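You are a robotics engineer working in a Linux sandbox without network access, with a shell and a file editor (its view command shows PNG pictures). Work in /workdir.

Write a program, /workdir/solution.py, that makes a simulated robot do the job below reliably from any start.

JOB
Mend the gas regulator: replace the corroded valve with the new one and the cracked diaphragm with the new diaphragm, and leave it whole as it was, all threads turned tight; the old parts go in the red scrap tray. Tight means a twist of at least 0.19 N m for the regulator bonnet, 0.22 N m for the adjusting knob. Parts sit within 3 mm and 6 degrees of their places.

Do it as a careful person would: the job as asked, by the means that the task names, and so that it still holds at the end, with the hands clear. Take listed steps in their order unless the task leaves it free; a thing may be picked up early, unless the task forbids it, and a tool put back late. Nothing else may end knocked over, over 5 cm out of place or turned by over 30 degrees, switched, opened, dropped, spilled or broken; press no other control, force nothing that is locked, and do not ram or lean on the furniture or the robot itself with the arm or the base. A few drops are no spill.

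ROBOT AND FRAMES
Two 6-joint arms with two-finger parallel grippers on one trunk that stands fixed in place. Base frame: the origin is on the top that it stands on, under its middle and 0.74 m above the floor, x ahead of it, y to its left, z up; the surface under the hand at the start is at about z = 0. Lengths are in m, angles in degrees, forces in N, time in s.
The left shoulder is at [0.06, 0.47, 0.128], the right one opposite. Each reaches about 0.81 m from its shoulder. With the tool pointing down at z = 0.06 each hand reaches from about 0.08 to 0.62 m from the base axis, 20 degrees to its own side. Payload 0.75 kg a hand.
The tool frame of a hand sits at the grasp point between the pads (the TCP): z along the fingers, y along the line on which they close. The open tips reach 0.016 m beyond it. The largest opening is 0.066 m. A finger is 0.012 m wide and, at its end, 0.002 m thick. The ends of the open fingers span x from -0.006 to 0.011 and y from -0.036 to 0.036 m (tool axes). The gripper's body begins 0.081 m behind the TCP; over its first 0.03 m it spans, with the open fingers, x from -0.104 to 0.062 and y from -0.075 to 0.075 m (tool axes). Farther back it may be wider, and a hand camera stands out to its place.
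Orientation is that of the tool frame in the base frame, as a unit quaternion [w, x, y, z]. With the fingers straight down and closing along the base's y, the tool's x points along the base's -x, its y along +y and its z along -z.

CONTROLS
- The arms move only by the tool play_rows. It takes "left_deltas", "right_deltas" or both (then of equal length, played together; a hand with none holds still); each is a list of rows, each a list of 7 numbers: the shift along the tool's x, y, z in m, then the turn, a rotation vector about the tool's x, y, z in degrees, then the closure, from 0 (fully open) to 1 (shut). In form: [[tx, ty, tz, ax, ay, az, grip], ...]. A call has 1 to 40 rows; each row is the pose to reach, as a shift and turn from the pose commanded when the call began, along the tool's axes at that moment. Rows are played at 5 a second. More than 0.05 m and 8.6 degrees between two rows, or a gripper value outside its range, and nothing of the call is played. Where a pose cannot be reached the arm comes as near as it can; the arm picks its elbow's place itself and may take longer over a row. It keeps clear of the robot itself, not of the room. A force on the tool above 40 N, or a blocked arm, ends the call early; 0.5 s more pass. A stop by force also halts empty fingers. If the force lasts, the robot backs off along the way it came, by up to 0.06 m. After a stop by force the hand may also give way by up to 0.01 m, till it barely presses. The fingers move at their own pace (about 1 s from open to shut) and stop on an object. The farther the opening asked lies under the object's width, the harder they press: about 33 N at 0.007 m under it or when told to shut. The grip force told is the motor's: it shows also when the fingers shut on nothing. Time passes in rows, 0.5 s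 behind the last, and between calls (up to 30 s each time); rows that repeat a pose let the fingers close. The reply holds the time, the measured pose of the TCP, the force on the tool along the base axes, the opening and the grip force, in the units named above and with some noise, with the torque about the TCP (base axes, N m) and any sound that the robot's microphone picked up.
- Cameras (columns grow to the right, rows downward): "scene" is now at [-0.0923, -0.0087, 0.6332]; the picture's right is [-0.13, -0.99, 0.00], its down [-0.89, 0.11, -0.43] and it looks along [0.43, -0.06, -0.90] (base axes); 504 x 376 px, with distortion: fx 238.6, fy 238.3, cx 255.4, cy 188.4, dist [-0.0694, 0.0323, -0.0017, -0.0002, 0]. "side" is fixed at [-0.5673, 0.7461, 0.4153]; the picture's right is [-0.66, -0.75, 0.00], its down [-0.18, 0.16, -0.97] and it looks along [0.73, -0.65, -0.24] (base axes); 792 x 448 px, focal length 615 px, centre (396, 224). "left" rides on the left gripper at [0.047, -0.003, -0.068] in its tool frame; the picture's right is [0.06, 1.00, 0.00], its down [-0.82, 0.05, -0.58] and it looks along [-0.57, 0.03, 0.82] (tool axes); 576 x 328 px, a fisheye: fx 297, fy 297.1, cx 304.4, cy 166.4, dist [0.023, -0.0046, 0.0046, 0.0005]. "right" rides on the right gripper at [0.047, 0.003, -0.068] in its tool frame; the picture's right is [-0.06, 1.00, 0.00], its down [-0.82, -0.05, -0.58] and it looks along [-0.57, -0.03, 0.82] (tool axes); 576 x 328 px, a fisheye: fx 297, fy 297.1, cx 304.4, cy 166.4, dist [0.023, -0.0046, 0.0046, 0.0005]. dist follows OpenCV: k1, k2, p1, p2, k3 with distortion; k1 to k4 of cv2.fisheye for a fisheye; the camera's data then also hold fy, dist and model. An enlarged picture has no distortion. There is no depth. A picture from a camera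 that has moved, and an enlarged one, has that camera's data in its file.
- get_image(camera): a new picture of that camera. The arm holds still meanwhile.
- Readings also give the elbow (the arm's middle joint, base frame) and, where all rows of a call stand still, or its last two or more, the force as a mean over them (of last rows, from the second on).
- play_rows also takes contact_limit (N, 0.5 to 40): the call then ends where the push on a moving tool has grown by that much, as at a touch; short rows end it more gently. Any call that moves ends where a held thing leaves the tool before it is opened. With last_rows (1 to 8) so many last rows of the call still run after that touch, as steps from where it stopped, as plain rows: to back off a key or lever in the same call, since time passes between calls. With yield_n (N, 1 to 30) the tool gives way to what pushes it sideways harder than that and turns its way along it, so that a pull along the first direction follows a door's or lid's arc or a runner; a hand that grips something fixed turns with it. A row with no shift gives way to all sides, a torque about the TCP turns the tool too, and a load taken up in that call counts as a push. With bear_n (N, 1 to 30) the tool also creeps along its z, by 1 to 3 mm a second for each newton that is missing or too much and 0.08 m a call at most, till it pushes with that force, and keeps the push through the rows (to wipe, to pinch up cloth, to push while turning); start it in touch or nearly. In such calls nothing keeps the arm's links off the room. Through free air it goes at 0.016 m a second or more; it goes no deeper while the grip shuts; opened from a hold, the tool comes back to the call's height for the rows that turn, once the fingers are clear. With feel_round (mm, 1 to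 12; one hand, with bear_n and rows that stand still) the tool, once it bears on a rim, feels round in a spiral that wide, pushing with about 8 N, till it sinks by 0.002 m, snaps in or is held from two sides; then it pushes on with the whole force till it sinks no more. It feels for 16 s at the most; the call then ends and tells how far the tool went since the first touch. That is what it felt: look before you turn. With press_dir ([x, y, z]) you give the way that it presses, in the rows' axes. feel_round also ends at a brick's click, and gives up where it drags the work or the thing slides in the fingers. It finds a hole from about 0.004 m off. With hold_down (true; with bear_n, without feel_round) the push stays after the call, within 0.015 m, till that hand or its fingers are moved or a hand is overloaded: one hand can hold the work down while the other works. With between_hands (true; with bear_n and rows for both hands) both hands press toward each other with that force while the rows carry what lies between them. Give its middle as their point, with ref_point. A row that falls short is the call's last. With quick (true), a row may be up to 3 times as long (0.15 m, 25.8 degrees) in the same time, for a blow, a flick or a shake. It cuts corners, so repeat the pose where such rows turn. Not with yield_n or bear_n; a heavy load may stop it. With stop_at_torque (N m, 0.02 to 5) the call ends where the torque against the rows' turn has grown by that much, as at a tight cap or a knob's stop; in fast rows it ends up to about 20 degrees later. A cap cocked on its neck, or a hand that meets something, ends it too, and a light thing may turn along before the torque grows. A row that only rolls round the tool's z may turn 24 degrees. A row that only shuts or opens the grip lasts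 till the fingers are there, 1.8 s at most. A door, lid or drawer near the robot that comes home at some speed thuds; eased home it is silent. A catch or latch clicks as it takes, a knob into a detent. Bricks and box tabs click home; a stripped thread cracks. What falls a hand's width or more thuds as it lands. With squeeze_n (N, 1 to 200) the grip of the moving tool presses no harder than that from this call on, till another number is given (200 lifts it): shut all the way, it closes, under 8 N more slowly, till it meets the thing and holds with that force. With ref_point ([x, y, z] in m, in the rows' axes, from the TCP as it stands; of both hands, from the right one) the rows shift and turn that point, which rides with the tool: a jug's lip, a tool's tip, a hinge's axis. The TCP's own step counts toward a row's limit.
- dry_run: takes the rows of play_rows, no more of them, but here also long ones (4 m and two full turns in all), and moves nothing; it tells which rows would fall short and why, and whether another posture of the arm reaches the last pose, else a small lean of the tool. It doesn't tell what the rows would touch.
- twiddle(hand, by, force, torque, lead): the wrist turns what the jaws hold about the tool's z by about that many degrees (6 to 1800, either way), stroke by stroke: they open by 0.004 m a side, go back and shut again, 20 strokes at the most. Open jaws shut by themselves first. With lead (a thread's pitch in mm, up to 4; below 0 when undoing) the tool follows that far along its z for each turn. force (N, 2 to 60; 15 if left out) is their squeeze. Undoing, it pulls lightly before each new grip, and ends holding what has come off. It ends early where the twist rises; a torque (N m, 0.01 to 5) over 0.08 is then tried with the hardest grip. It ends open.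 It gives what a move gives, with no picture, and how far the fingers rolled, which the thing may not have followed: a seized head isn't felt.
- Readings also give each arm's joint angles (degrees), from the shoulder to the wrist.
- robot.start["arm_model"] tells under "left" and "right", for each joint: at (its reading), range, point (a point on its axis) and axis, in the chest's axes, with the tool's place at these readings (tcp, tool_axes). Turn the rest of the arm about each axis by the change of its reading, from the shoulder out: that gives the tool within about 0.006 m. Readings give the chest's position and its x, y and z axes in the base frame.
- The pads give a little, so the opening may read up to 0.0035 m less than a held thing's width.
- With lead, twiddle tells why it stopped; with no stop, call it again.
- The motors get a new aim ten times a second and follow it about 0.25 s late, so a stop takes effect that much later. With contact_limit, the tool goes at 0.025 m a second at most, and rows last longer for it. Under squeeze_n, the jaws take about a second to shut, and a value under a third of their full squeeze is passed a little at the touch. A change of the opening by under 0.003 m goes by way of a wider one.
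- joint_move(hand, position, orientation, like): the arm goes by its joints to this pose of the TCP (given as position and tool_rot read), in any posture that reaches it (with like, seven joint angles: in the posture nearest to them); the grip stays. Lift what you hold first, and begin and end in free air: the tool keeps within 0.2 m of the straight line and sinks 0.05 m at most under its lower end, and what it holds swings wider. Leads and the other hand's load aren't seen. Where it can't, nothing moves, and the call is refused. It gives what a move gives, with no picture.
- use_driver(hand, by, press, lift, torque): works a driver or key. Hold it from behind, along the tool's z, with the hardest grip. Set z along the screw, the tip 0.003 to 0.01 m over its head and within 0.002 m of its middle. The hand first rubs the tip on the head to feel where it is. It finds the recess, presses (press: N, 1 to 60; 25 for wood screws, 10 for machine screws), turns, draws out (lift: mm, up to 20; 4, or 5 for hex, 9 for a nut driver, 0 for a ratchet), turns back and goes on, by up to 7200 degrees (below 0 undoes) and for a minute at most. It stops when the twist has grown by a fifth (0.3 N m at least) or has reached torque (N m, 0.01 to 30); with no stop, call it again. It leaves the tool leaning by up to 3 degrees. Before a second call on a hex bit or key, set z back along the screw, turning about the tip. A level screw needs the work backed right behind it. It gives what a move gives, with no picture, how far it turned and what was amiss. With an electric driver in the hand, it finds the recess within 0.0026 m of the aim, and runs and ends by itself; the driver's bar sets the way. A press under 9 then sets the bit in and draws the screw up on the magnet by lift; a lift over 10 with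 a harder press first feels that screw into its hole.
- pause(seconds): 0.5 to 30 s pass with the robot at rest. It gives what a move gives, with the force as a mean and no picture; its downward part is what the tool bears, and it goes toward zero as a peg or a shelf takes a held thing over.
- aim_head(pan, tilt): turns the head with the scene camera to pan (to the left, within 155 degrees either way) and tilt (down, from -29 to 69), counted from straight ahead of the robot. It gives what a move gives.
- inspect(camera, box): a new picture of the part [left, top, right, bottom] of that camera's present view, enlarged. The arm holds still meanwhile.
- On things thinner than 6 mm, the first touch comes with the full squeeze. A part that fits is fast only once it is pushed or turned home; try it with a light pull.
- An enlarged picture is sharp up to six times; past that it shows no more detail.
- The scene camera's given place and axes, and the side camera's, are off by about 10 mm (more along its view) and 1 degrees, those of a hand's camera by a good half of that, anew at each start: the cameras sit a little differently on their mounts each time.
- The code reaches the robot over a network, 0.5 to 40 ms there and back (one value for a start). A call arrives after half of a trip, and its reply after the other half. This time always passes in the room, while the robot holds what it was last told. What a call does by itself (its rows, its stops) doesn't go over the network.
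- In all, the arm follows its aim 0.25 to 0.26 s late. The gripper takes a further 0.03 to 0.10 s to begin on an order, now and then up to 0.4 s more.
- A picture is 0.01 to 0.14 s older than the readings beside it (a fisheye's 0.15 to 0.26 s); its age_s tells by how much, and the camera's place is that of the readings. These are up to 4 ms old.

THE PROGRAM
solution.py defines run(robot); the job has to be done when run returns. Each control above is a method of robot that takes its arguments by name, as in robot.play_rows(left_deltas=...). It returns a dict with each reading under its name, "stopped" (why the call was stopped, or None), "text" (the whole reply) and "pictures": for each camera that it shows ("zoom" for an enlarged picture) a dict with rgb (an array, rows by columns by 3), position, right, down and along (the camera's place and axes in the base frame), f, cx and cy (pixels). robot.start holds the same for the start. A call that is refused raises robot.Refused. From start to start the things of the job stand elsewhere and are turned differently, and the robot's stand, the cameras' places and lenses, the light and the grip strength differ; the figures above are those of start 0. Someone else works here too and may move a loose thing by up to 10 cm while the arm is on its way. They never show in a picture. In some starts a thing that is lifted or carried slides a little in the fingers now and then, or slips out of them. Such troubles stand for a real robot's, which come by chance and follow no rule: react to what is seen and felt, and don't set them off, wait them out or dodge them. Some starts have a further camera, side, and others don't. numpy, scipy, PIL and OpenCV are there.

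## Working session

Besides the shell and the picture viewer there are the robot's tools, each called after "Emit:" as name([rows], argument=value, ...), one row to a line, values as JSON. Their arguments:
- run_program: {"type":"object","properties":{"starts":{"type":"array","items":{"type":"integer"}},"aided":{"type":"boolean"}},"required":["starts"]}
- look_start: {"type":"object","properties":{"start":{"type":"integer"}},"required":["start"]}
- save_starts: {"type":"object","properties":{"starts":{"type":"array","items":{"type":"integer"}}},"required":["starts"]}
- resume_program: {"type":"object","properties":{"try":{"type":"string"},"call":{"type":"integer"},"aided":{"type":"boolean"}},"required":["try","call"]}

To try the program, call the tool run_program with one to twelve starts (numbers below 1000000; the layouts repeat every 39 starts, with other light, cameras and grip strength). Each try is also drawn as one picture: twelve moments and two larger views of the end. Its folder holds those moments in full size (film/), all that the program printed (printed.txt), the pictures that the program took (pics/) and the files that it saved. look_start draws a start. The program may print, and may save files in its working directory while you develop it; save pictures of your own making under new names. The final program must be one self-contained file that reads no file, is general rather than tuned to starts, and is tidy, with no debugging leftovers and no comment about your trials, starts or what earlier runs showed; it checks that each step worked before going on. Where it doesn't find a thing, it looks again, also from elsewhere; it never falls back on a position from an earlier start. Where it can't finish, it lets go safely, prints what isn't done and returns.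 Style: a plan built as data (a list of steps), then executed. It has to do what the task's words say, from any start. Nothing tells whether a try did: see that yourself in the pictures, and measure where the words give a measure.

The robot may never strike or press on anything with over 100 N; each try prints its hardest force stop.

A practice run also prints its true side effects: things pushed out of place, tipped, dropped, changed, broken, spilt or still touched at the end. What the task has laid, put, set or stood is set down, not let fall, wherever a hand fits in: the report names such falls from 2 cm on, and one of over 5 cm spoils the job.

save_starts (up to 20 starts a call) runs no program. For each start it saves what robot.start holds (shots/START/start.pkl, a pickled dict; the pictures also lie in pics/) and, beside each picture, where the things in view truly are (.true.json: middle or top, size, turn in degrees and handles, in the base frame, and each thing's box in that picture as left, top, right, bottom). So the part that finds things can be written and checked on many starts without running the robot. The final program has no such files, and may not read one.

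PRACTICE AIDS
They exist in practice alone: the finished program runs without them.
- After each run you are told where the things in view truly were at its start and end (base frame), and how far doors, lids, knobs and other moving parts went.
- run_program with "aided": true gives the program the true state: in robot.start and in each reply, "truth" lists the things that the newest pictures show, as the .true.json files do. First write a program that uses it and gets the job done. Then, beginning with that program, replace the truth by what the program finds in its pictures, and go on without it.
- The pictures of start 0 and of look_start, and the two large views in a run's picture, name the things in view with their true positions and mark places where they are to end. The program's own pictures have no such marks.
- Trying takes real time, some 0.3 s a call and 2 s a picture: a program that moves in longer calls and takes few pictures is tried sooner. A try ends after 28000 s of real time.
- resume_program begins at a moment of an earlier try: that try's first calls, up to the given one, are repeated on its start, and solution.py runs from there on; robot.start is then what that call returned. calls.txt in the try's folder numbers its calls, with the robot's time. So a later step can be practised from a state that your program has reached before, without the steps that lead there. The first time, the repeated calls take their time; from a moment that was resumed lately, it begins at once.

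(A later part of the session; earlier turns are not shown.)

Emit:
run_program(starts=[0,6,8,12,14,15,16,17,13,1,2,3], aided=true)

```text
start 0: the program ran to its end; ended at 1202 s after 839 calls; force stops 0; side effects: none; picture: runs/024_start0/film.png
truly, at the start (base frame, m): regulator body middle [0.25, -0.026, 0.036], turned -94.0 degrees; new valve middle [0.059, 0.146, 0.011], turned 126.0 degrees; new diaphragm middle [0.302, 0.129, 0.01], turned 146.0 degrees; regulator bonnet middle [0.242, -0.025, 0.093], turned -94.0 degrees; adjusting knob middle [0.242, -0.025, 0.133], turned -94.0 degrees; scrap tray top [0.33, -0.28, 0.004], turned -83.0 degrees; regulator leaflet middle [0.532, 0.031, 0.133], turned -92.0 degrees; service board middle [0.254, 0.269, 0.005], turned -92.0 degrees; red scrap tray middle [0.33, -0.28, 0.014], turned -83.0 degrees
truly, at the end (base frame, m): regulator body middle [0.25, -0.026, 0.036], turned -94.0 degrees; new valve middle [0.243, -0.026, 0.069], turned 138.0 degrees; new diaphragm middle [0.243, -0.025, 0.076], turned 127.0 degrees; regulator bonnet middle [0.242, -0.025, 0.093], turned 72.0 degrees; adjusting knob middle [0.242, -0.025, 0.133], turned 71.0 degrees; corroded valve middle [0.334, -0.313, 0.015], turned -120.0 degrees; cracked diaphragm middle [0.325, -0.239, 0.014], turned -141.0 degrees; scrap tray top [0.33, -0.279, 0.004], turned -83.0 degrees; red towel middle [0.277, 0.57, 0.02], its own corners [[0.238, 0.565, 0.001], [0.199, 0.5, 0.022], [0.226, 0.526, 0.032], [0.307, 0.693, 0.001]], 25% lying open; red scrap tray middle [0.33, -0.279, 0.014], turned -83.0 degrees; service board middle [0.254, 0.269, 0.005], turned -92.0 degrees; blue t-shirt middle [0.535, 0.624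, 0.044], its own corners (two of the hem, then the upper outer ends) [[0.526, 0.718, 0.005], [0.554, 0.613, 0.002], [0.406, 0.704, 0.012], [0.595, 0.693, 0.001]], the middle of its top edge [0.504, 0.513, 0.004], 12% lying open; bent rod middle [0.224, 0.732, 0.022], turned -88.0 degrees
the right arm stopped: the held thing left the tool (injected); trying again
the right arm stopped: the held thing left the tool (injected); trying again
the new valve is not where it was; trying again
the right arm stopped: the held thing left the tool (injected); trying again

start 6: the program ran to its end; ended at 938 s after 537 calls; force stops 0; side effects: none; picture: runs/024_start6/film.png
truly, at the start (base frame, m): regulator body middle [0.241, -0.018, 0.036], turned -82.0 degrees; new valve middle [0.147, 0.218, 0.011], turned 155.0 degrees; new diaphragm middle [0.139, 0.148, 0.01], turned 65.0 degrees; regulator bonnet middle [0.234, -0.019, 0.093], turned -82.0 degrees; adjusting knob middle [0.234, -0.019, 0.133], turned -82.0 degrees; scrap tray top [0.444, -0.285, 0.004], turned -86.0 degrees; service board middle [0.386, 0.22, 0.005], turned -96.0 degrees; red scrap tray middle [0.444, -0.285, 0.014], turned -86.0 degrees; regulator leaflet middle [0.642, -0.024, 0.133], turned -90.0 degrees
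truly, at the end (base frame, m): regulator body middle [0.241, -0.018, 0.036], turned -82.0 degrees; new valve middle [0.234, -0.019, 0.069], turned 159.0 degrees; new diaphragm middle [0.13, 0.176, 0.01], turned 63.0 degrees; slip ring middle [0.243, -0.174, 0.006], turned -104.0 degrees; pressure spring middle [0.377, -0.069, 0.019], turned -101.0 degrees; spring button middle [0.122, -0.068, 0.008], turned -132.0 degrees; regulator bonnet middle [0.126, 0.143, 0.028], turned 87.0 degrees; adjusting knob middle [0.165, 0.148, 0.02], turned 87.0 degrees; corroded valve middle [0.446, -0.319, 0.015], turned -144.0 degrees; cracked diaphragm middle [0.441, -0.244, 0.014], turned -126.0 degrees; scrap tray top [0.444, -0.285, 0.004], turned -86.0 degrees; red towel middle [0.377, 0.57, 0.02], its own corners [[0.338, 0.565, 0.001], [0.299, 0.5, 0.022], [0.326, 0.526, 0.032], [0.407, 0.693, 0.001]], 25% lying open; red scrap tray middle [0.444, -0.285, 0.014], turned -86.0 degrees; service board middle [0.386, 0.22, 0.005], turned -96.0 degrees; bent rod middle [0.324, 0.732, 0.022], turned -88.0 degrees; clamp strap middle [0.203, 0.739, 0.016], turned 2.0 degrees
the right arm stopped: the held thing left the tool (injected); trying again
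the right arm stopped: the held thing left the tool (injected); trying again
the fingers have missed the ring; trying again
no hand can get at the new diaphragm; trying again
no hand can get at the new diaphragm; trying again
no hand can get at the new diaphragm; trying again
no hand can get at the new diaphragm; trying again
no hand can get at the new diaphragm; trying again
no hand can get at the new diaphragm; trying again
no hand can get at the new diaphragm; trying again
no hand can get at the new diaphragm; trying again
no hand can get at the new diaphragm; trying again
no hand can get at the new diaphragm; trying again
no hand can get at the new diaphragm; trying again
no hand can get at the new diaphragm; trying again
no hand can get at the new diaphragm; trying again
no hand can get at the new diaphragm; trying again
no hand can get at the new diaphragm; trying again
no hand can get at the new diaphragm; trying again
no hand can get at the new diaphragm; trying again
no hand can get at the new diaphragm; trying again
no hand can get at the new diaphragm; trying again
no hand can get at the new diaphragm; trying again
no hand can get at the new diaphragm; trying again
no hand can get at the new diaphragm; trying again
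no hand can get at the new diaphragm; trying again
no hand can get at the new diaphragm; trying again
no hand can get at the new diaphragm; trying again
no hand can get at the new diaphragm; trying again
no hand can get at the new diaphragm; trying again
no hand can get at the new diaphragm; trying again
no hand can get at the new diaphragm; trying again
Stopped: the new diaphragm cannot be brought to the seat. Not done: fit the new diaphragm, put the ring back, put the spring back, put the button back, put the bonnet back, tighten the bonnet, tighten the knob, see that the cracked diaphragm is in the tray, see that the corroded valve is in the tray, take the hands away.

start 8: the program ran to its end; ended at 1228 s after 862 calls; force stops 0; side effects: none; picture: runs/024_start8/film.png
truly, at the start (base frame, m): regulator body middle [0.306, -0.077, 0.036], turned -101.0 degrees; new valve middle [0.203, 0.12, 0.02], turned 21.0 degrees; new diaphragm middle [0.217, 0.305, 0.019], turned 127.0 degrees; regulator bonnet middle [0.298, -0.076, 0.093], turned -101.0 degrees; adjusting knob middle [0.298, -0.076, 0.133], turned -101.0 degrees; scrap tray top [0.368, -0.313, 0.004], turned -76.0 degrees; service board middle [0.326, 0.211, 0.005], turned -90.0 degrees; regulator leaflet middle [0.587, -0.067, 0.133], turned -93.0 degrees; red scrap tray middle [0.368, -0.313, 0.014], turned -76.0 degrees
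truly, at the end (base frame, m): regulator body middle [0.306, -0.077, 0.036], turned -101.0 degrees; new valve middle [0.298, -0.075, 0.069], turned 32.0 degrees; new diaphragm middle [0.299, -0.076, 0.076], turned 180.0 degrees; regulator bonnet middle [0.298, -0.076, 0.093], turned 66.0 degrees; adjusting knob middle [0.298, -0.076, 0.133], turned 66.0 degrees; corroded valve middle [0.378, -0.355, 0.015], turned -152.0 degrees; cracked diaphragm middle [0.359, -0.283, 0.014], turned -126.0 degrees; scrap tray top [0.368, -0.313, 0.004], turned -76.0 degrees; red towel middle [0.327, 0.52, 0.02], its own corners [[0.289, 0.515, 0.001], [0.249, 0.45, 0.022], [0.276, 0.476, 0.032], [0.357, 0.642, 0.001]], 25% lying open; red scrap tray middle [0.368, -0.313, 0.014], turned -76.0 degrees; service board middle [0.326, 0.211, 0.005], turned -90.0 degrees; bent rod middle [0.275, 0.682, 0.022], turned -88.0 degrees; blue t-shirt middle [0.586, 0.573, 0.044], its own corners (two of the hem, then the upper outer ends) [[0.576, 0.668, 0.005], [0.604, 0.563, 0.002], [0.456, 0.653, 0.012], [0.645, 0.643, 0.001]], the middle of its top edge [0.554, 0.463, 0.004], 12% lying open; clamp strap middle [0.153, 0.689, 0.016], turned 2.0 degrees; bent rod middle [0.275, 0.764, 0.022], turned -92.0 degrees; rod board middle [0.201, 0.764, 0.01], turned -90.0 degrees
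the right arm stopped: the held thing left the tool (injected); trying again
the cracked diaphragm does not come free; trying again
the left arm stopped: the held thing left the tool (injected); trying again
the right arm stopped: the held thing left the tool (injected); trying again
the spring does not go into its seat; trying again
the right arm stopped: stopped in row 19 (right hand): the held thing left the tool; the commanded pose is now the measured one; trying again

start 12: the program ran to its end; ended at 2036 s after 1114 calls; force stops 0; side effects: none; picture: runs/024_start12/film.png
truly, at the start (base frame, m): regulator body middle [0.244, -0.034, 0.036], turned -111.0 degrees; new valve middle [0.289, 0.173, 0.02], turned 161.0 degrees; new diaphragm middle [0.342, 0.204, 0.019], turned -92.0 degrees; regulator bonnet middle [0.237, -0.032, 0.093], turned -111.0 degrees; adjusting knob middle [0.237, -0.032, 0.133], turned -111.0 degrees; scrap tray top [0.395, -0.289, 0.004], turned -95.0 degrees; red scrap tray middle [0.395, -0.289, 0.014], turned -95.0 degrees; service board middle [0.318, 0.277, 0.005], turned -82.0 degrees; regulator leaflet middle [0.627, -0.024, 0.133], turned -92.0 degrees
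truly, at the end (base frame, m): regulator body middle [0.244, -0.034, 0.036], turned -111.0 degrees; new valve middle [0.237, -0.032, 0.069], turned 147.0 degrees; new diaphragm middle [0.237, -0.032, 0.076], turned -108.0 degrees; slip ring middle [0.237, -0.032, 0.075], turned -113.0 degrees; pressure spring middle [0.302, -0.017, 0.069], turned -77.0 degrees; spring button middle [0.096, -0.185, 0.016], turned -122.0 degrees; regulator bonnet middle [0.366, -0.095, 0.035], turned 26.0 degrees; adjusting knob middle [0.366, -0.095, 0.075], turned 26.0 degrees; corroded valve middle [0.393, -0.319, 0.015], turned -131.0 degrees; cracked diaphragm middle [0.399, -0.246, 0.014], turned -159.0 degrees; scrap tray top [0.395, -0.289, 0.004], turned -95.0 degrees; red towel middle [0.377, 0.57, 0.02], its own corners [[0.338, 0.565, 0.001], [0.299, 0.5, 0.022], [0.326, 0.526, 0.032], [0.407, 0.693, 0.001]], 25% lying open; red scrap tray middle [0.395, -0.289, 0.014], turned -95.0 degrees; service board middle [0.318, 0.277, 0.005], turned -82.0 degrees; bent rod middle [0.324, 0.732, 0.022], turned -88.0 degrees; clamp strap middle [0.203, 0.739, 0.016], turned 2.0 degrees
the right arm stopped: the held thing left the tool (injected); trying again
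the right arm stopped: the held thing left the tool (injected); trying again
the right arm stopped: the held thing left the tool (injected); trying again
the right arm has no clear way; trying again
the button is not where it was; trying again
the button is not where it was; trying again
the button is not where it was; trying again
the button is not where it was; trying again
the button is not where it was; trying again
the button is not where it was; trying again
the button is not where it was; trying again
Stopped: the spring is nowhere to be seen. Not done: put the button back, put the bonnet back, tighten the bonnet, tighten the knob, see that the cracked diaphragm is in the tray, see that the corroded valve is in the tray, take the hands away.

start 14: the program ran to its end; ended at 1367 s after 960 calls; force stops 0; side effects: none; picture: runs/024_start14/film.png
truly, at the start (base frame, m): regulator body middle [0.296, -0.051, 0.036], turned -87.0 degrees; new valve middle [0.351, 0.213, 0.02], turned 146.0 degrees; new diaphragm middle [0.128, 0.231, 0.01], turned 45.0 degrees; regulator bonnet middle [0.289, -0.051, 0.093], turned -87.0 degrees; adjusting knob middle [0.289, -0.051, 0.133], turned -87.0 degrees; scrap tray top [0.437, -0.266, 0.004], turned -65.0 degrees; service board middle [0.388, 0.209, 0.005], turned -87.0 degrees; red scrap tray middle [0.437, -0.266, 0.014], turned -65.0 degrees; regulator leaflet middle [0.638, -0.001, 0.133], turned -90.0 degrees
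truly, at the end (base frame, m): regulator body middle [0.296, -0.051, 0.036], turned -87.0 degrees; new valve middle [0.289, -0.051, 0.069], turned 76.0 degrees; new diaphragm middle [0.289, -0.051, 0.076], turned -157.0 degrees; regulator bonnet middle [0.289, -0.051, 0.093], turned 73.0 degrees; adjusting knob middle [0.289, -0.051, 0.133], turned 73.0 degrees; corroded valve middle [0.469, -0.276, 0.015], turned -141.0 degrees; cracked diaphragm middle [0.404, -0.248, 0.014], turned -106.0 degrees; scrap tray top [0.437, -0.266, 0.004], turned -65.0 degrees; red towel middle [0.377, 0.57, 0.02], its own corners [[0.339, 0.565, 0.001], [0.299, 0.5, 0.022], [0.326, 0.526, 0.032], [0.407, 0.692, 0.001]], 25% lying open; red scrap tray middle [0.437, -0.266, 0.014], turned -65.0 degrees; service board middle [0.388, 0.209, 0.005], turned -87.0 degrees; bent rod middle [0.325, 0.732, 0.022], turned -88.0 degrees; clamp strap middle [0.203, 0.739, 0.016], turned 2.0 degrees; blue t-shirt middle [0.636, 0.623, 0.044], its own corners (two of the hem, then the upper outer ends) [[0.626, 0.718, 0.005], [0.654, 0.613, 0.002], [0.506, 0.703, 0.012], [0.695, 0.693, 0.001]], the middle of its top edge [0.604, 0.513, 0.004], 12% lying open; wing nut middle [0.126, 0.739, 0.019], turned -50.0 degrees
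the right arm stopped: the held thing left the tool (injected); trying again
the new valve does not go into its seat; trying again
the new valve is not where it was; trying again
the right arm stopped: the held thing left the tool (injected); trying again
the right arm stopped: the held thing left the tool (injected); trying again

start 15: the program ran to its end; ended at 1421 s after 1001 calls; force stops 0; side effects: none; picture: runs/024_start15/film.png
truly, at the start (base frame, m): regulator body middle [0.41, -0.025, 0.036], turned -57.0 degrees; new valve middle [0.192, -0.013, 0.011], turned 149.0 degrees; new diaphragm middle [0.133, 0.21, 0.01], turned -159.0 degrees; regulator bonnet middle [0.404, -0.029, 0.093], turned -57.0 degrees; adjusting knob middle [0.404, -0.029, 0.133], turned -57.0 degrees; scrap tray top [0.447, -0.263, 0.004], turned -84.0 degrees; service board middle [0.373, 0.224, 0.005], turned -87.0 degrees; red scrap tray middle [0.447, -0.263, 0.014], turned -84.0 degrees; regulator leaflet middle [0.651, 0.06, 0.133], turned -90.0 degrees
truly, at the end (base frame, m): regulator body middle [0.41, -0.025, 0.036], turned -57.0 degrees; new valve middle [0.404, -0.029, 0.069], turned -17.0 degrees; new diaphragm middle [0.404, -0.029, 0.076], turned 148.0 degrees; regulator bonnet middle [0.404, -0.029, 0.093], turned 123.0 degrees; adjusting knob middle [0.404, -0.029, 0.133], turned 123.0 degrees; corroded valve middle [0.452, -0.297, 0.015], turned -85.0 degrees; cracked diaphragm middle [0.443, -0.222, 0.014], turned -80.0 degrees; scrap tray top [0.447, -0.263, 0.004], turned -84.0 degrees; red towel middle [0.377, 0.57, 0.02], its own corners [[0.338, 0.565, 0.001], [0.299, 0.5, 0.022], [0.326, 0.526, 0.032],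 [0.407, 0.693, 0.001]], 25% lying open; red scrap tray middle [0.447, -0.263, 0.014], turned -84.0 degrees; service board middle [0.373, 0.224, 0.005], turned -87.0 degrees; bent rod middle [0.324, 0.732, 0.022], turned -88.0 degrees; blue t-shirt middle [0.635, 0.624, 0.044], its own corners (two of the hem, then the upper outer ends) [[0.626, 0.718, 0.005], [0.654, 0.613, 0.002], [0.506, 0.704, 0.012], [0.695, 0.693, 0.001]], the middle of its top edge [0.604, 0.513, 0.004], 12% lying open; clamp strap middle [0.203, 0.739, 0.016], turned 2.0 degrees
the right arm stopped: the held thing left the tool (injected); trying again
the right arm stopped: the held thing left the tool (injected); trying again
the new valve does not go into its seat; trying again
the right arm stopped: the held thing left the tool (injected); trying again

start 16: the program ran to its end; ended at 1200 s after 727 calls; force stops 0; side effects: none; picture: runs/024_start16/film.png
truly, at the start (base frame, m): regulator body middle [0.172, -0.005, 0.036], turned -99.0 degrees; new valve middle [0.305, 0.011, 0.011], turned 146.0 degrees; new diaphragm middle [0.245, 0.272, 0.019], turned -100.0 degrees; regulator bonnet middle [0.164, -0.004, 0.093], turned -99.0 degrees; adjusting knob middle [0.164, -0.004, 0.133], turned -99.0 degrees; scrap tray top [0.278, -0.267, 0.004], turned -117.0 degrees; red scrap tray middle [0.278, -0.267, 0.014], turned -117.0 degrees; service board middle [0.273, 0.293, 0.005], turned -75.0 degrees; regulator leaflet middle [0.548, -0.04, 0.133], turned -91.0 degrees
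truly, at the end (base frame, m): regulator body middle [0.172, -0.005, 0.036], turned -99.0 degrees; new valve middle [0.164, -0.004, 0.069], turned 143.0 degrees; new diaphragm middle [0.28, 0.019, 0.01], turned 152.0 degrees; slip ring middle [0.378, -0.167, 0.006], turned -145.0 degrees; pressure spring middle [0.076, -0.137, 0.019], turned -89.0 degrees; spring button middle [0.152, -0.153, 0.008], turned -93.0 degrees; regulator bonnet middle [0.302, -0.077, 0.035], turned 31.0 degrees; adjusting knob middle [0.302, -0.077, 0.075], turned 31.0 degrees; corroded valve middle [0.29, -0.299, 0.015], turned -132.0 degrees; cracked diaphragm middle [0.273, -0.23, 0.014], turned -104.0 degrees; scrap tray top [0.278, -0.267, 0.004], turned -117.0 degrees; red towel middle [0.277, 0.57, 0.02], its own corners [[0.239, 0.565, 0.001], [0.199, 0.5, 0.022], [0.226, 0.526, 0.032], [0.307, 0.692, 0.001]], 25% lying open; service board middle [0.273, 0.293, 0.005], turned -75.0 degrees; red scrap tray middle [0.278, -0.267, 0.014], turned -117.0 degrees; blue t-shirt middle [0.536, 0.623, 0.044], its own corners (two of the hem, then the upper outer ends) [[0.526, 0.718, 0.005], [0.554, 0.613, 0.002], [0.406, 0.703, 0.012], [0.595, 0.693, 0.001]], the middle of its top edge [0.504, 0.513, 0.004], 12% lying open
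the right arm stopped: the held thing left the tool (injected); trying again
the fingers have missed the ring; trying again
the left arm stopped: the held thing left the tool (injected); trying again
the left arm stopped: the held thing left the tool (injected); trying again
the new diaphragm is not where it was; trying again
the left arm stopped: stopped in row 5 (left hand): the held thing left the tool; the commanded pose is now the measured one; trying again
Stopped: the new diaphragm cannot be brought to the seat. Not done: fit the new diaphragm, put the ring back, put the spring back, put the button back, put the bonnet back, tighten the bonnet, tighten the knob, see that the cracked diaphragm is in the tray, see that the corroded valve is in the tray, take the hands away.

start 17: the program ran to its end; ended at 1150 s after 780 calls; force stops 0; side effects: none; picture: runs/024_start17/film.png
truly, at the start (base frame, m): regulator body middle [0.247, -0.018, 0.036], turned -146.0 degrees; new valve middle [0.086, 0.251, 0.011], turned 104.0 degrees; new diaphragm middle [0.175, 0.278, 0.019], turned 68.0 degrees; regulator bonnet middle [0.243, -0.012, 0.093], turned -146.0 degrees; adjusting knob middle [0.243, -0.012, 0.133], turned -146.0 degrees; scrap tray top [0.25, -0.293, 0.004], turned -67.0 degrees; red scrap tray middle [0.25, -0.293, 0.014], turned -67.0 degrees; regulator leaflet middle [0.539, 0.0, 0.133], turned -92.0 degrees; service board middle [0.243, 0.229, 0.005], turned -91.0 degrees
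truly, at the end (base frame, m): regulator body middle [0.247, -0.018, 0.036], turned -146.0 degrees; new valve middle [0.243, -0.012, 0.069], turned -144.0 degrees; new diaphragm middle [0.243, -0.012, 0.076], turned 131.0 degrees; regulator bonnet middle [0.243, -0.012, 0.093], turned 18.0 degrees; adjusting knob middle [0.243, -0.012, 0.133], turned 18.0 degrees; corroded valve middle [0.286, -0.314, 0.015], turned -176.0 degrees; cracked diaphragm middle [0.238, -0.264, 0.014], turned -158.0 degrees; scrap tray top [0.25, -0.293, 0.004], turned -67.0 degrees; red scrap tray middle [0.25, -0.293, 0.014], turned -67.0 degrees; red towel middle [0.277, 0.57, 0.02], its own corners [[0.239, 0.565, 0.001], [0.199, 0.5, 0.022], [0.226, 0.526, 0.032], [0.307, 0.692, 0.001]], 25% lying open; service board middle [0.243, 0.229, 0.005], turned -91.0 degrees; blue t-shirt middle [0.536, 0.623, 0.044], its own corners (two of the hem, then the upper outer ends) [[0.526, 0.718, 0.005], [0.554, 0.613, 0.002], [0.406, 0.703, 0.012], [0.595, 0.693, 0.001]], the middle of its top edge [0.504, 0.513, 0.004], 12% lying open; bent rod middle [0.225, 0.732, 0.022], turned -88.0 degrees
the right arm stopped: the held thing left the tool (injected); trying again
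the right arm stopped: the held thing left the tool (injected); trying again
the right arm stopped: the held thing left the tool (injected); trying again

start 13: the program ran to its end; ended at 1121 s after 808 calls; force stops 0; side effects: none; picture: runs/024_start13/film.png
truly, at the start (base frame, m): regulator body middle [0.342, -0.082, 0.036], turned -108.0 degrees; new valve middle [0.202, -0.102, 0.011], turned -38.0 degrees; new diaphragm middle [0.304, 0.08, 0.015], turned 177.0 degrees; regulator bonnet middle [0.334, -0.08, 0.093], turned -108.0 degrees; adjusting knob middle [0.334, -0.08, 0.133], turned -108.0 degrees; scrap tray top [0.343, -0.336, 0.004], turned -107.0 degrees; red scrap tray middle [0.343, -0.336, 0.014], turned -107.0 degrees; service board middle [0.284, 0.199, 0.005], turned -96.0 degrees; regulator leaflet middle [0.574, -0.117, 0.133], turned -94.0 degrees
truly, at the end (base frame, m): regulator body middle [0.342, -0.082, 0.036], turned -108.0 degrees; new valve middle [0.335, -0.08, 0.069], turned -55.0 degrees; new diaphragm middle [0.334, -0.08, 0.076], turned 124.0 degrees; regulator bonnet middle [0.334, -0.08, 0.093], turned 107.0 degrees; adjusting knob middle [0.334, -0.08, 0.133], turned 107.0 degrees; corroded valve middle [0.362, -0.364, 0.015], turned -129.0 degrees; cracked diaphragm middle [0.332, -0.301, 0.014], turned -121.0 degrees; scrap tray top [0.343, -0.336, 0.004], turned -107.0 degrees; red towel middle [0.327, 0.52, 0.02], its own corners [[0.289, 0.515, 0.001], [0.249, 0.45, 0.022], [0.276, 0.476, 0.032], [0.357, 0.642, 0.001]], 25% lying open; red scrap tray middle [0.343, -0.336, 0.014], turned -107.0 degrees; service board middle [0.284, 0.199, 0.005], turned -96.0 degrees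; blue t-shirt middle [0.586, 0.573, 0.044], its own corners (two of the hem, then the upper outer ends) [[0.576, 0.668, 0.005], [0.604, 0.563, 0.002], [0.456, 0.653, 0.012], [0.645, 0.643, 0.001]], the middle of its top edge [0.554, 0.463, 0.004], 12% lying open; regulator leaflet middle [0.574, -0.117, 0.133], turned -94.0 degrees; rod board middle [0.201, 0.764, 0.01], turned -90.0 degrees
the right arm stopped: the held thing left the tool (injected); trying again
the right arm stopped: the held thing left the tool (injected); trying again
the new diaphragm does not go into its seat; trying again
the right arm stopped: the held thing left the tool (injected); trying again
the bonnet does not go into its seat; trying again

start 1: the program ran to its end; ended at 674 s after 350 calls; force stops 0; side effects: none; picture: runs/024_start1/film.png
truly, at the start (base frame, m): regulator body middle [0.249, 0.001, 0.036], turned -94.0 degrees; new valve middle [0.275, 0.214, 0.02], turned 150.0 degrees; new diaphragm middle [0.255, 0.281, 0.019], turned -62.0 degrees; regulator bonnet middle [0.242, 0.002, 0.093], turned -94.0 degrees; adjusting knob middle [0.242, 0.002, 0.133], turned -94.0 degrees; scrap tray top [0.257, -0.26, 0.004], turned -120.0 degrees; service board middle [0.265, 0.27, 0.005], turned -89.0 degrees; regulator leaflet middle [0.544, -0.012, 0.133], turned -88.0 degrees; red scrap tray middle [0.257, -0.26, 0.014], turned -120.0 degrees; red towel middle [0.277, 0.57, 0.02], its own corners [[0.238, 0.565, 0.001], [0.199, 0.5, 0.022], [0.226, 0.526, 0.032], [0.307, 0.693, 0.001]], 25% lying open
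truly, at the end (base frame, m): regulator body middle [0.249, 0.001, 0.036], turned -94.0 degrees; new valve middle [0.275, 0.214, 0.02], turned 150.0 degrees; new diaphragm middle [0.255, 0.281, 0.019], turned -62.0 degrees; slip ring middle [0.269, 0.021, 0.071], turned -86.0 degrees; pressure spring middle [0.133, -0.015, 0.016], turned -93.0 degrees; spring button middle [0.381, 0.069, 0.008], turned -79.0 degrees; regulator bonnet middle [0.112, 0.087, 0.035], turned 58.0 degrees; adjusting knob middle [0.112, 0.087, 0.075], turned 58.0 degrees; cracked diaphragm middle [0.241, 0.002, 0.076], turned -95.0 degrees; scrap tray top [0.257, -0.26, 0.004], turned -120.0 degrees; red towel middle [0.277, 0.57, 0.02], its own corners [[0.238, 0.565, 0.001], [0.199, 0.5, 0.022], [0.226, 0.526, 0.032], [0.307, 0.693, 0.001]], 25% lying open; service board middle [0.265, 0.27, 0.005], turned -89.0 degrees; red scrap tray middle [0.257, -0.26, 0.014], turned -120.0 degrees; blue t-shirt middle [0.535, 0.624, 0.044], its own corners (two of the hem, then the upper outer ends) [[0.526, 0.718, 0.005], [0.554, 0.613, 0.002], [0.406, 0.704, 0.012], [0.595, 0.693, 0.001]], the middle of its top edge [0.504, 0.513, 0.004], 12% lying open; bent rod middle [0.224, 0.732, 0.022], turned -88.0 degrees
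the left arm stopped: the held thing left the tool (injected); trying again
the left arm stopped: the held thing left the tool (injected); trying again
the left arm stopped: the held thing left the tool (injected); trying again
Stopped: the ring is nowhere to be seen. Not done: lay the ring aside, scrap the cracked diaphragm, scrap the corroded valve, fit the new valve, fit the new diaphragm, put the ring back, put the spring back, put the button back, put the bonnet back, tighten the bonnet, tighten the knob, see that the cracked diaphragm is in the tray, see that the corroded valve is in the tray, take the hands away.

start 2: the program ran to its end; ended at 1246 s after 876 calls; force stops 0; side effects: none; picture: runs/024_start2/film.png
truly, at the start (base frame, m): regulator body middle [0.239, -0.013, 0.036], turned -70.0 degrees; new valve middle [0.147, 0.236, 0.02], turned 143.0 degrees; new diaphragm middle [0.328, 0.166, 0.019], turned 112.0 degrees; regulator bonnet middle [0.232, -0.015, 0.093], turned -70.0 degrees; adjusting knob middle [0.232, -0.015, 0.133], turned -70.0 degrees; scrap tray top [0.25, -0.303, 0.004], turned -75.0 degrees; regulator leaflet middle [0.543, -0.124, 0.133], turned -90.0 degrees; red scrap tray middle [0.25, -0.303, 0.014], turned -75.0 degrees; service board middle [0.276, 0.264, 0.005], turned -89.0 degrees
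truly, at the end (base frame, m): regulator body middle [0.239, -0.013, 0.036], turned -70.0 degrees; new valve middle [0.232, -0.016, 0.069], turned 98.0 degrees; new diaphragm middle [0.232, -0.015, 0.076], turned 93.0 degrees; regulator bonnet middle [0.232, -0.015, 0.093], turned 48.0 degrees; adjusting knob middle [0.232, -0.015, 0.133], turned 48.0 degrees; corroded valve middle [0.283, -0.329, 0.015], turned 178.0 degrees; cracked diaphragm middle [0.235, -0.308, 0.014], turned -73.0 degrees; scrap tray top [0.25, -0.303, 0.004], turned -75.0 degrees; red towel middle [0.277, 0.57, 0.02], its own corners [[0.238, 0.565, 0.001], [0.199, 0.5, 0.022], [0.226, 0.526, 0.032], [0.307, 0.693, 0.001]], 25% lying open; red scrap tray middle [0.25, -0.303, 0.014], turned -75.0 degrees; service board middle [0.276, 0.264, 0.005], turned -89.0 degrees; blue t-shirt middle [0.535, 0.624, 0.044], its own corners (two of the hem, then the upper outer ends) [[0.526, 0.718, 0.005], [0.554, 0.613, 0.002], [0.406, 0.704, 0.012], [0.595, 0.693, 0.001]], the middle of its top edge [0.504, 0.513, 0.004], 12% lying open; regulator leaflet middle [0.543, -0.124, 0.133], turned -90.0 degrees; bent rod middle [0.224, 0.732, 0.022], turned -88.0 degrees
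the right arm stopped: the held thing left the tool (injected); trying again
the right arm stopped: the held thing left the tool (injected); trying again
the left arm stopped: the held thing left the tool (injected); trying again

start 3: the program ran to its end; ended at 1085 s after 761 calls; force stops 0; side effects: none; picture: runs/024_start3/film.png
truly, at the start (base frame, m): regulator body middle [0.173, -0.018, 0.036], turned -88.0 degrees; new valve middle [0.284, -0.079, 0.011], turned -74.0 degrees; new diaphragm middle [0.091, 0.22, 0.015], turned 102.0 degrees; regulator bonnet middle [0.166, -0.018, 0.093], turned -88.0 degrees; adjusting knob middle [0.166, -0.018, 0.133], turned -88.0 degrees; scrap tray top [0.28, -0.263, 0.004], turned -61.0 degrees; red scrap tray middle [0.28, -0.263, 0.014], turned -61.0 degrees; regulator leaflet middle [0.535, 0.066, 0.133], turned -94.0 degrees; service board middle [0.237, 0.25, 0.005], turned -88.0 degrees
truly, at the end (base frame, m): regulator body middle [0.173, -0.018, 0.036], turned -88.0 degrees; new valve middle [0.165, -0.018, 0.069], turned -58.0 degrees; new diaphragm middle [0.165, -0.018, 0.076], turned 130.0 degrees; regulator bonnet middle [0.166, -0.018, 0.093], turned 73.0 degrees; adjusting knob middle [0.166, -0.018, 0.133], turned 73.0 degrees; corroded valve middle [0.27, -0.295, 0.015], turned -115.0 degrees; cracked diaphragm middle [0.286, -0.226, 0.014], turned -128.0 degrees; scrap tray top [0.28, -0.263, 0.004], turned -61.0 degrees; red towel middle [0.277, 0.57, 0.02], its own corners [[0.238, 0.565, 0.001], [0.199, 0.5, 0.022], [0.226, 0.526, 0.032], [0.307, 0.693, 0.001]], 25% lying open; red scrap tray middle [0.28, -0.263, 0.014], turned -61.0 degrees; service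 board middle [0.237, 0.25, 0.005], turned -88.0 degrees; blue t-shirt middle [0.535, 0.624, 0.044], its own corners (two of the hem, then the upper outer ends) [[0.526, 0.718, 0.005], [0.554, 0.613, 0.002], [0.406, 0.704, 0.012], [0.595, 0.693, 0.001]], the middle of its top edge [0.504, 0.513, 0.004], 12% lying open; bent rod middle [0.224, 0.732, 0.022], turned -88.0 degrees; regulator leaflet middle [0.535, 0.066, 0.133], turned -94.0 degrees
the right arm stopped: the held thing left the tool (injected); trying again
the right arm stopped: the held thing left the tool (injected); trying again
the right arm stopped: the held thing left the tool (injected); trying again
```

```bash
cd /workdir; for s in 8 16; do echo == $s; grep -n -E "STEP|INJECT|MISHAP|REPLY|FAULTS" runs/024_start$s/log.txt | cut -c1-200; done
```

```text
== 8
1:[0] FAULTS {11: ('carry', 0.9941144804344743), 5: ('carry', 0.6187121852181569), 12: ('lift', 0.34105427928203813)}
2:[0] STEP 0 find the cameras' places and the things  real 0s cpu 1s
33:[57] STEP 1 find the new valve  real 207s cpu 23s
40:[70] STEP 2 find the new diaphragm  real 250s cpu 28s
48:[85] STEP 3 unscrew the bonnet  real 291s cpu 33s
112:[148] STEP 4 lay the bonnet aside  real 606s cpu 37s
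125:[159] STEP 5 lay the button aside  real 643s cpu 39s
148:[177]   INJECT carry button row 6 of 15
149:[177]   REPLY the held thing left the tool (injected) 
150:[177]   MISHAP the right arm stopped: the held thing left the tool (injected)
158:[185] STEP 6 lay the spring aside  real 715s cpu 47s
200:[220] STEP 7 lay the ring aside  real 798s cpu 50s
232:[245] STEP 8 scrap the cracked diaphragm  real 860s cpu 53s
252:[259]   MISHAP the cracked diaphragm does not come free
289:[289] STEP 9 scrap the corroded valve  real 978s cpu 70s
326:[318] STEP 10 fit the new valve  real 1049s cpu 80s
373:[357] STEP 11 fit the new diaphragm  real 1115s cpu 84s
391:[372]   INJECT carry new diaphragm row 23 of 28
392:[372]   REPLY the held thing left the tool (injected) 
393:[372]   MISHAP the left arm stopped: the held thing left the tool (injected)
506:[485] STEP 12 put the ring back  real 1376s cpu 110s
522:[499]   INJECT lift ring row 0 of 3
523:[499]   REPLY the held thing left the tool (injected) 
524:[499]   MISHAP the right arm stopped: the held thing left the tool (injected)
574:[540] STEP 13 put the spring back  real 1483s cpu 118s
619:[577]   MISHAP the spring does not go into its seat
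650:[603] STEP 14 put the button back  real 1610s cpu 123s
669:[619]   REPLY stopped in row 19 (right hand): the held thing left the tool; the commanded pose is now the measured one stopped in row 19 (right hand): the held thing left the tool; the commanded p
670:[619]   MISHAP the right arm stopped: stopped in row 19 (right hand): the held thing left the tool; the commanded pose is now the measured one
677:[624] STEP 15 put the bonnet back  real 1654s cpu 127s
737:[674] STEP 16 tighten the bonnet  real 1759s cpu 131s
899:[832] STEP 17 tighten the knob  real 2199s cpu 136s
924:[853] STEP 18 see that the cracked diaphragm is in the tray  real 2237s cpu 138s
928:[856] STEP 19 see that the corroded valve is in the tray  real 2246s cpu 140s
931:[858] STEP 20 take the hands away  real 2251s cpu 142s
== 16
1:[0] FAULTS {11: ('carry', 0.4501769469799781), 10: ('carry', 0.47713863134257983), 6: ('lift', 0.7197370682121212)}
2:[0] STEP 0 find the cameras' places and the things  real 0s cpu 1s
33:[57] STEP 1 find the new valve  real 201s cpu 24s
40:[70] STEP 2 find the new diaphragm  real 253s cpu 30s
48:[85] STEP 3 unscrew the bonnet  real 296s cpu 35s
111:[147] STEP 4 lay the bonnet aside  real 615s cpu 42s
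123:[157] STEP 5 lay the button aside  real 650s cpu 46s
153:[180] STEP 6 lay the spring aside  real 711s cpu 49s
169:[193]   INJECT lift spring row 0 of 3
170:[193]   REPLY the held thing left the tool (injected) 
171:[193]   MISHAP the right arm stopped: the held thing left the tool (injected)
213:[227] STEP 7 lay the ring aside  real 833s cpu 55s
230:[240]   MISHAP the fingers have missed the ring
268:[271] STEP 8 scrap the cracked diaphragm  real 923s cpu 59s
306:[302] STEP 9 scrap the corroded valve  real 1003s cpu 69s
339:[328] STEP 10 fit the new valve  real 1063s cpu 76s
362:[348]   INJECT carry new valve row 5 of 16
363:[348]   REPLY the held thing left the tool (injected) 
364:[348]   MISHAP the left arm stopped: the held thing left the tool (injected)
421:[398] STEP 11 fit the new diaphragm  real 1184s cpu 86s
440:[414]   INJECT carry new diaphragm row 7 of 21
441:[414]   REPLY the held thing left the tool (injected) 
442:[414]   MISHAP the left arm stopped: the held thing left the tool (injected)
560:[511]   MISHAP the new diaphragm is not where it was
752:[669]   REPLY stopped in row 5 (left hand): the held thing left the tool; the commanded pose is now the measured one stopped in row 5 (left hand): the held thing left the tool; the commanded pose 
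753:[669]   MISHAP the left arm stopped: stopped in row 5 (left hand): the held thing left the tool; the commanded pose is now the measured one
```

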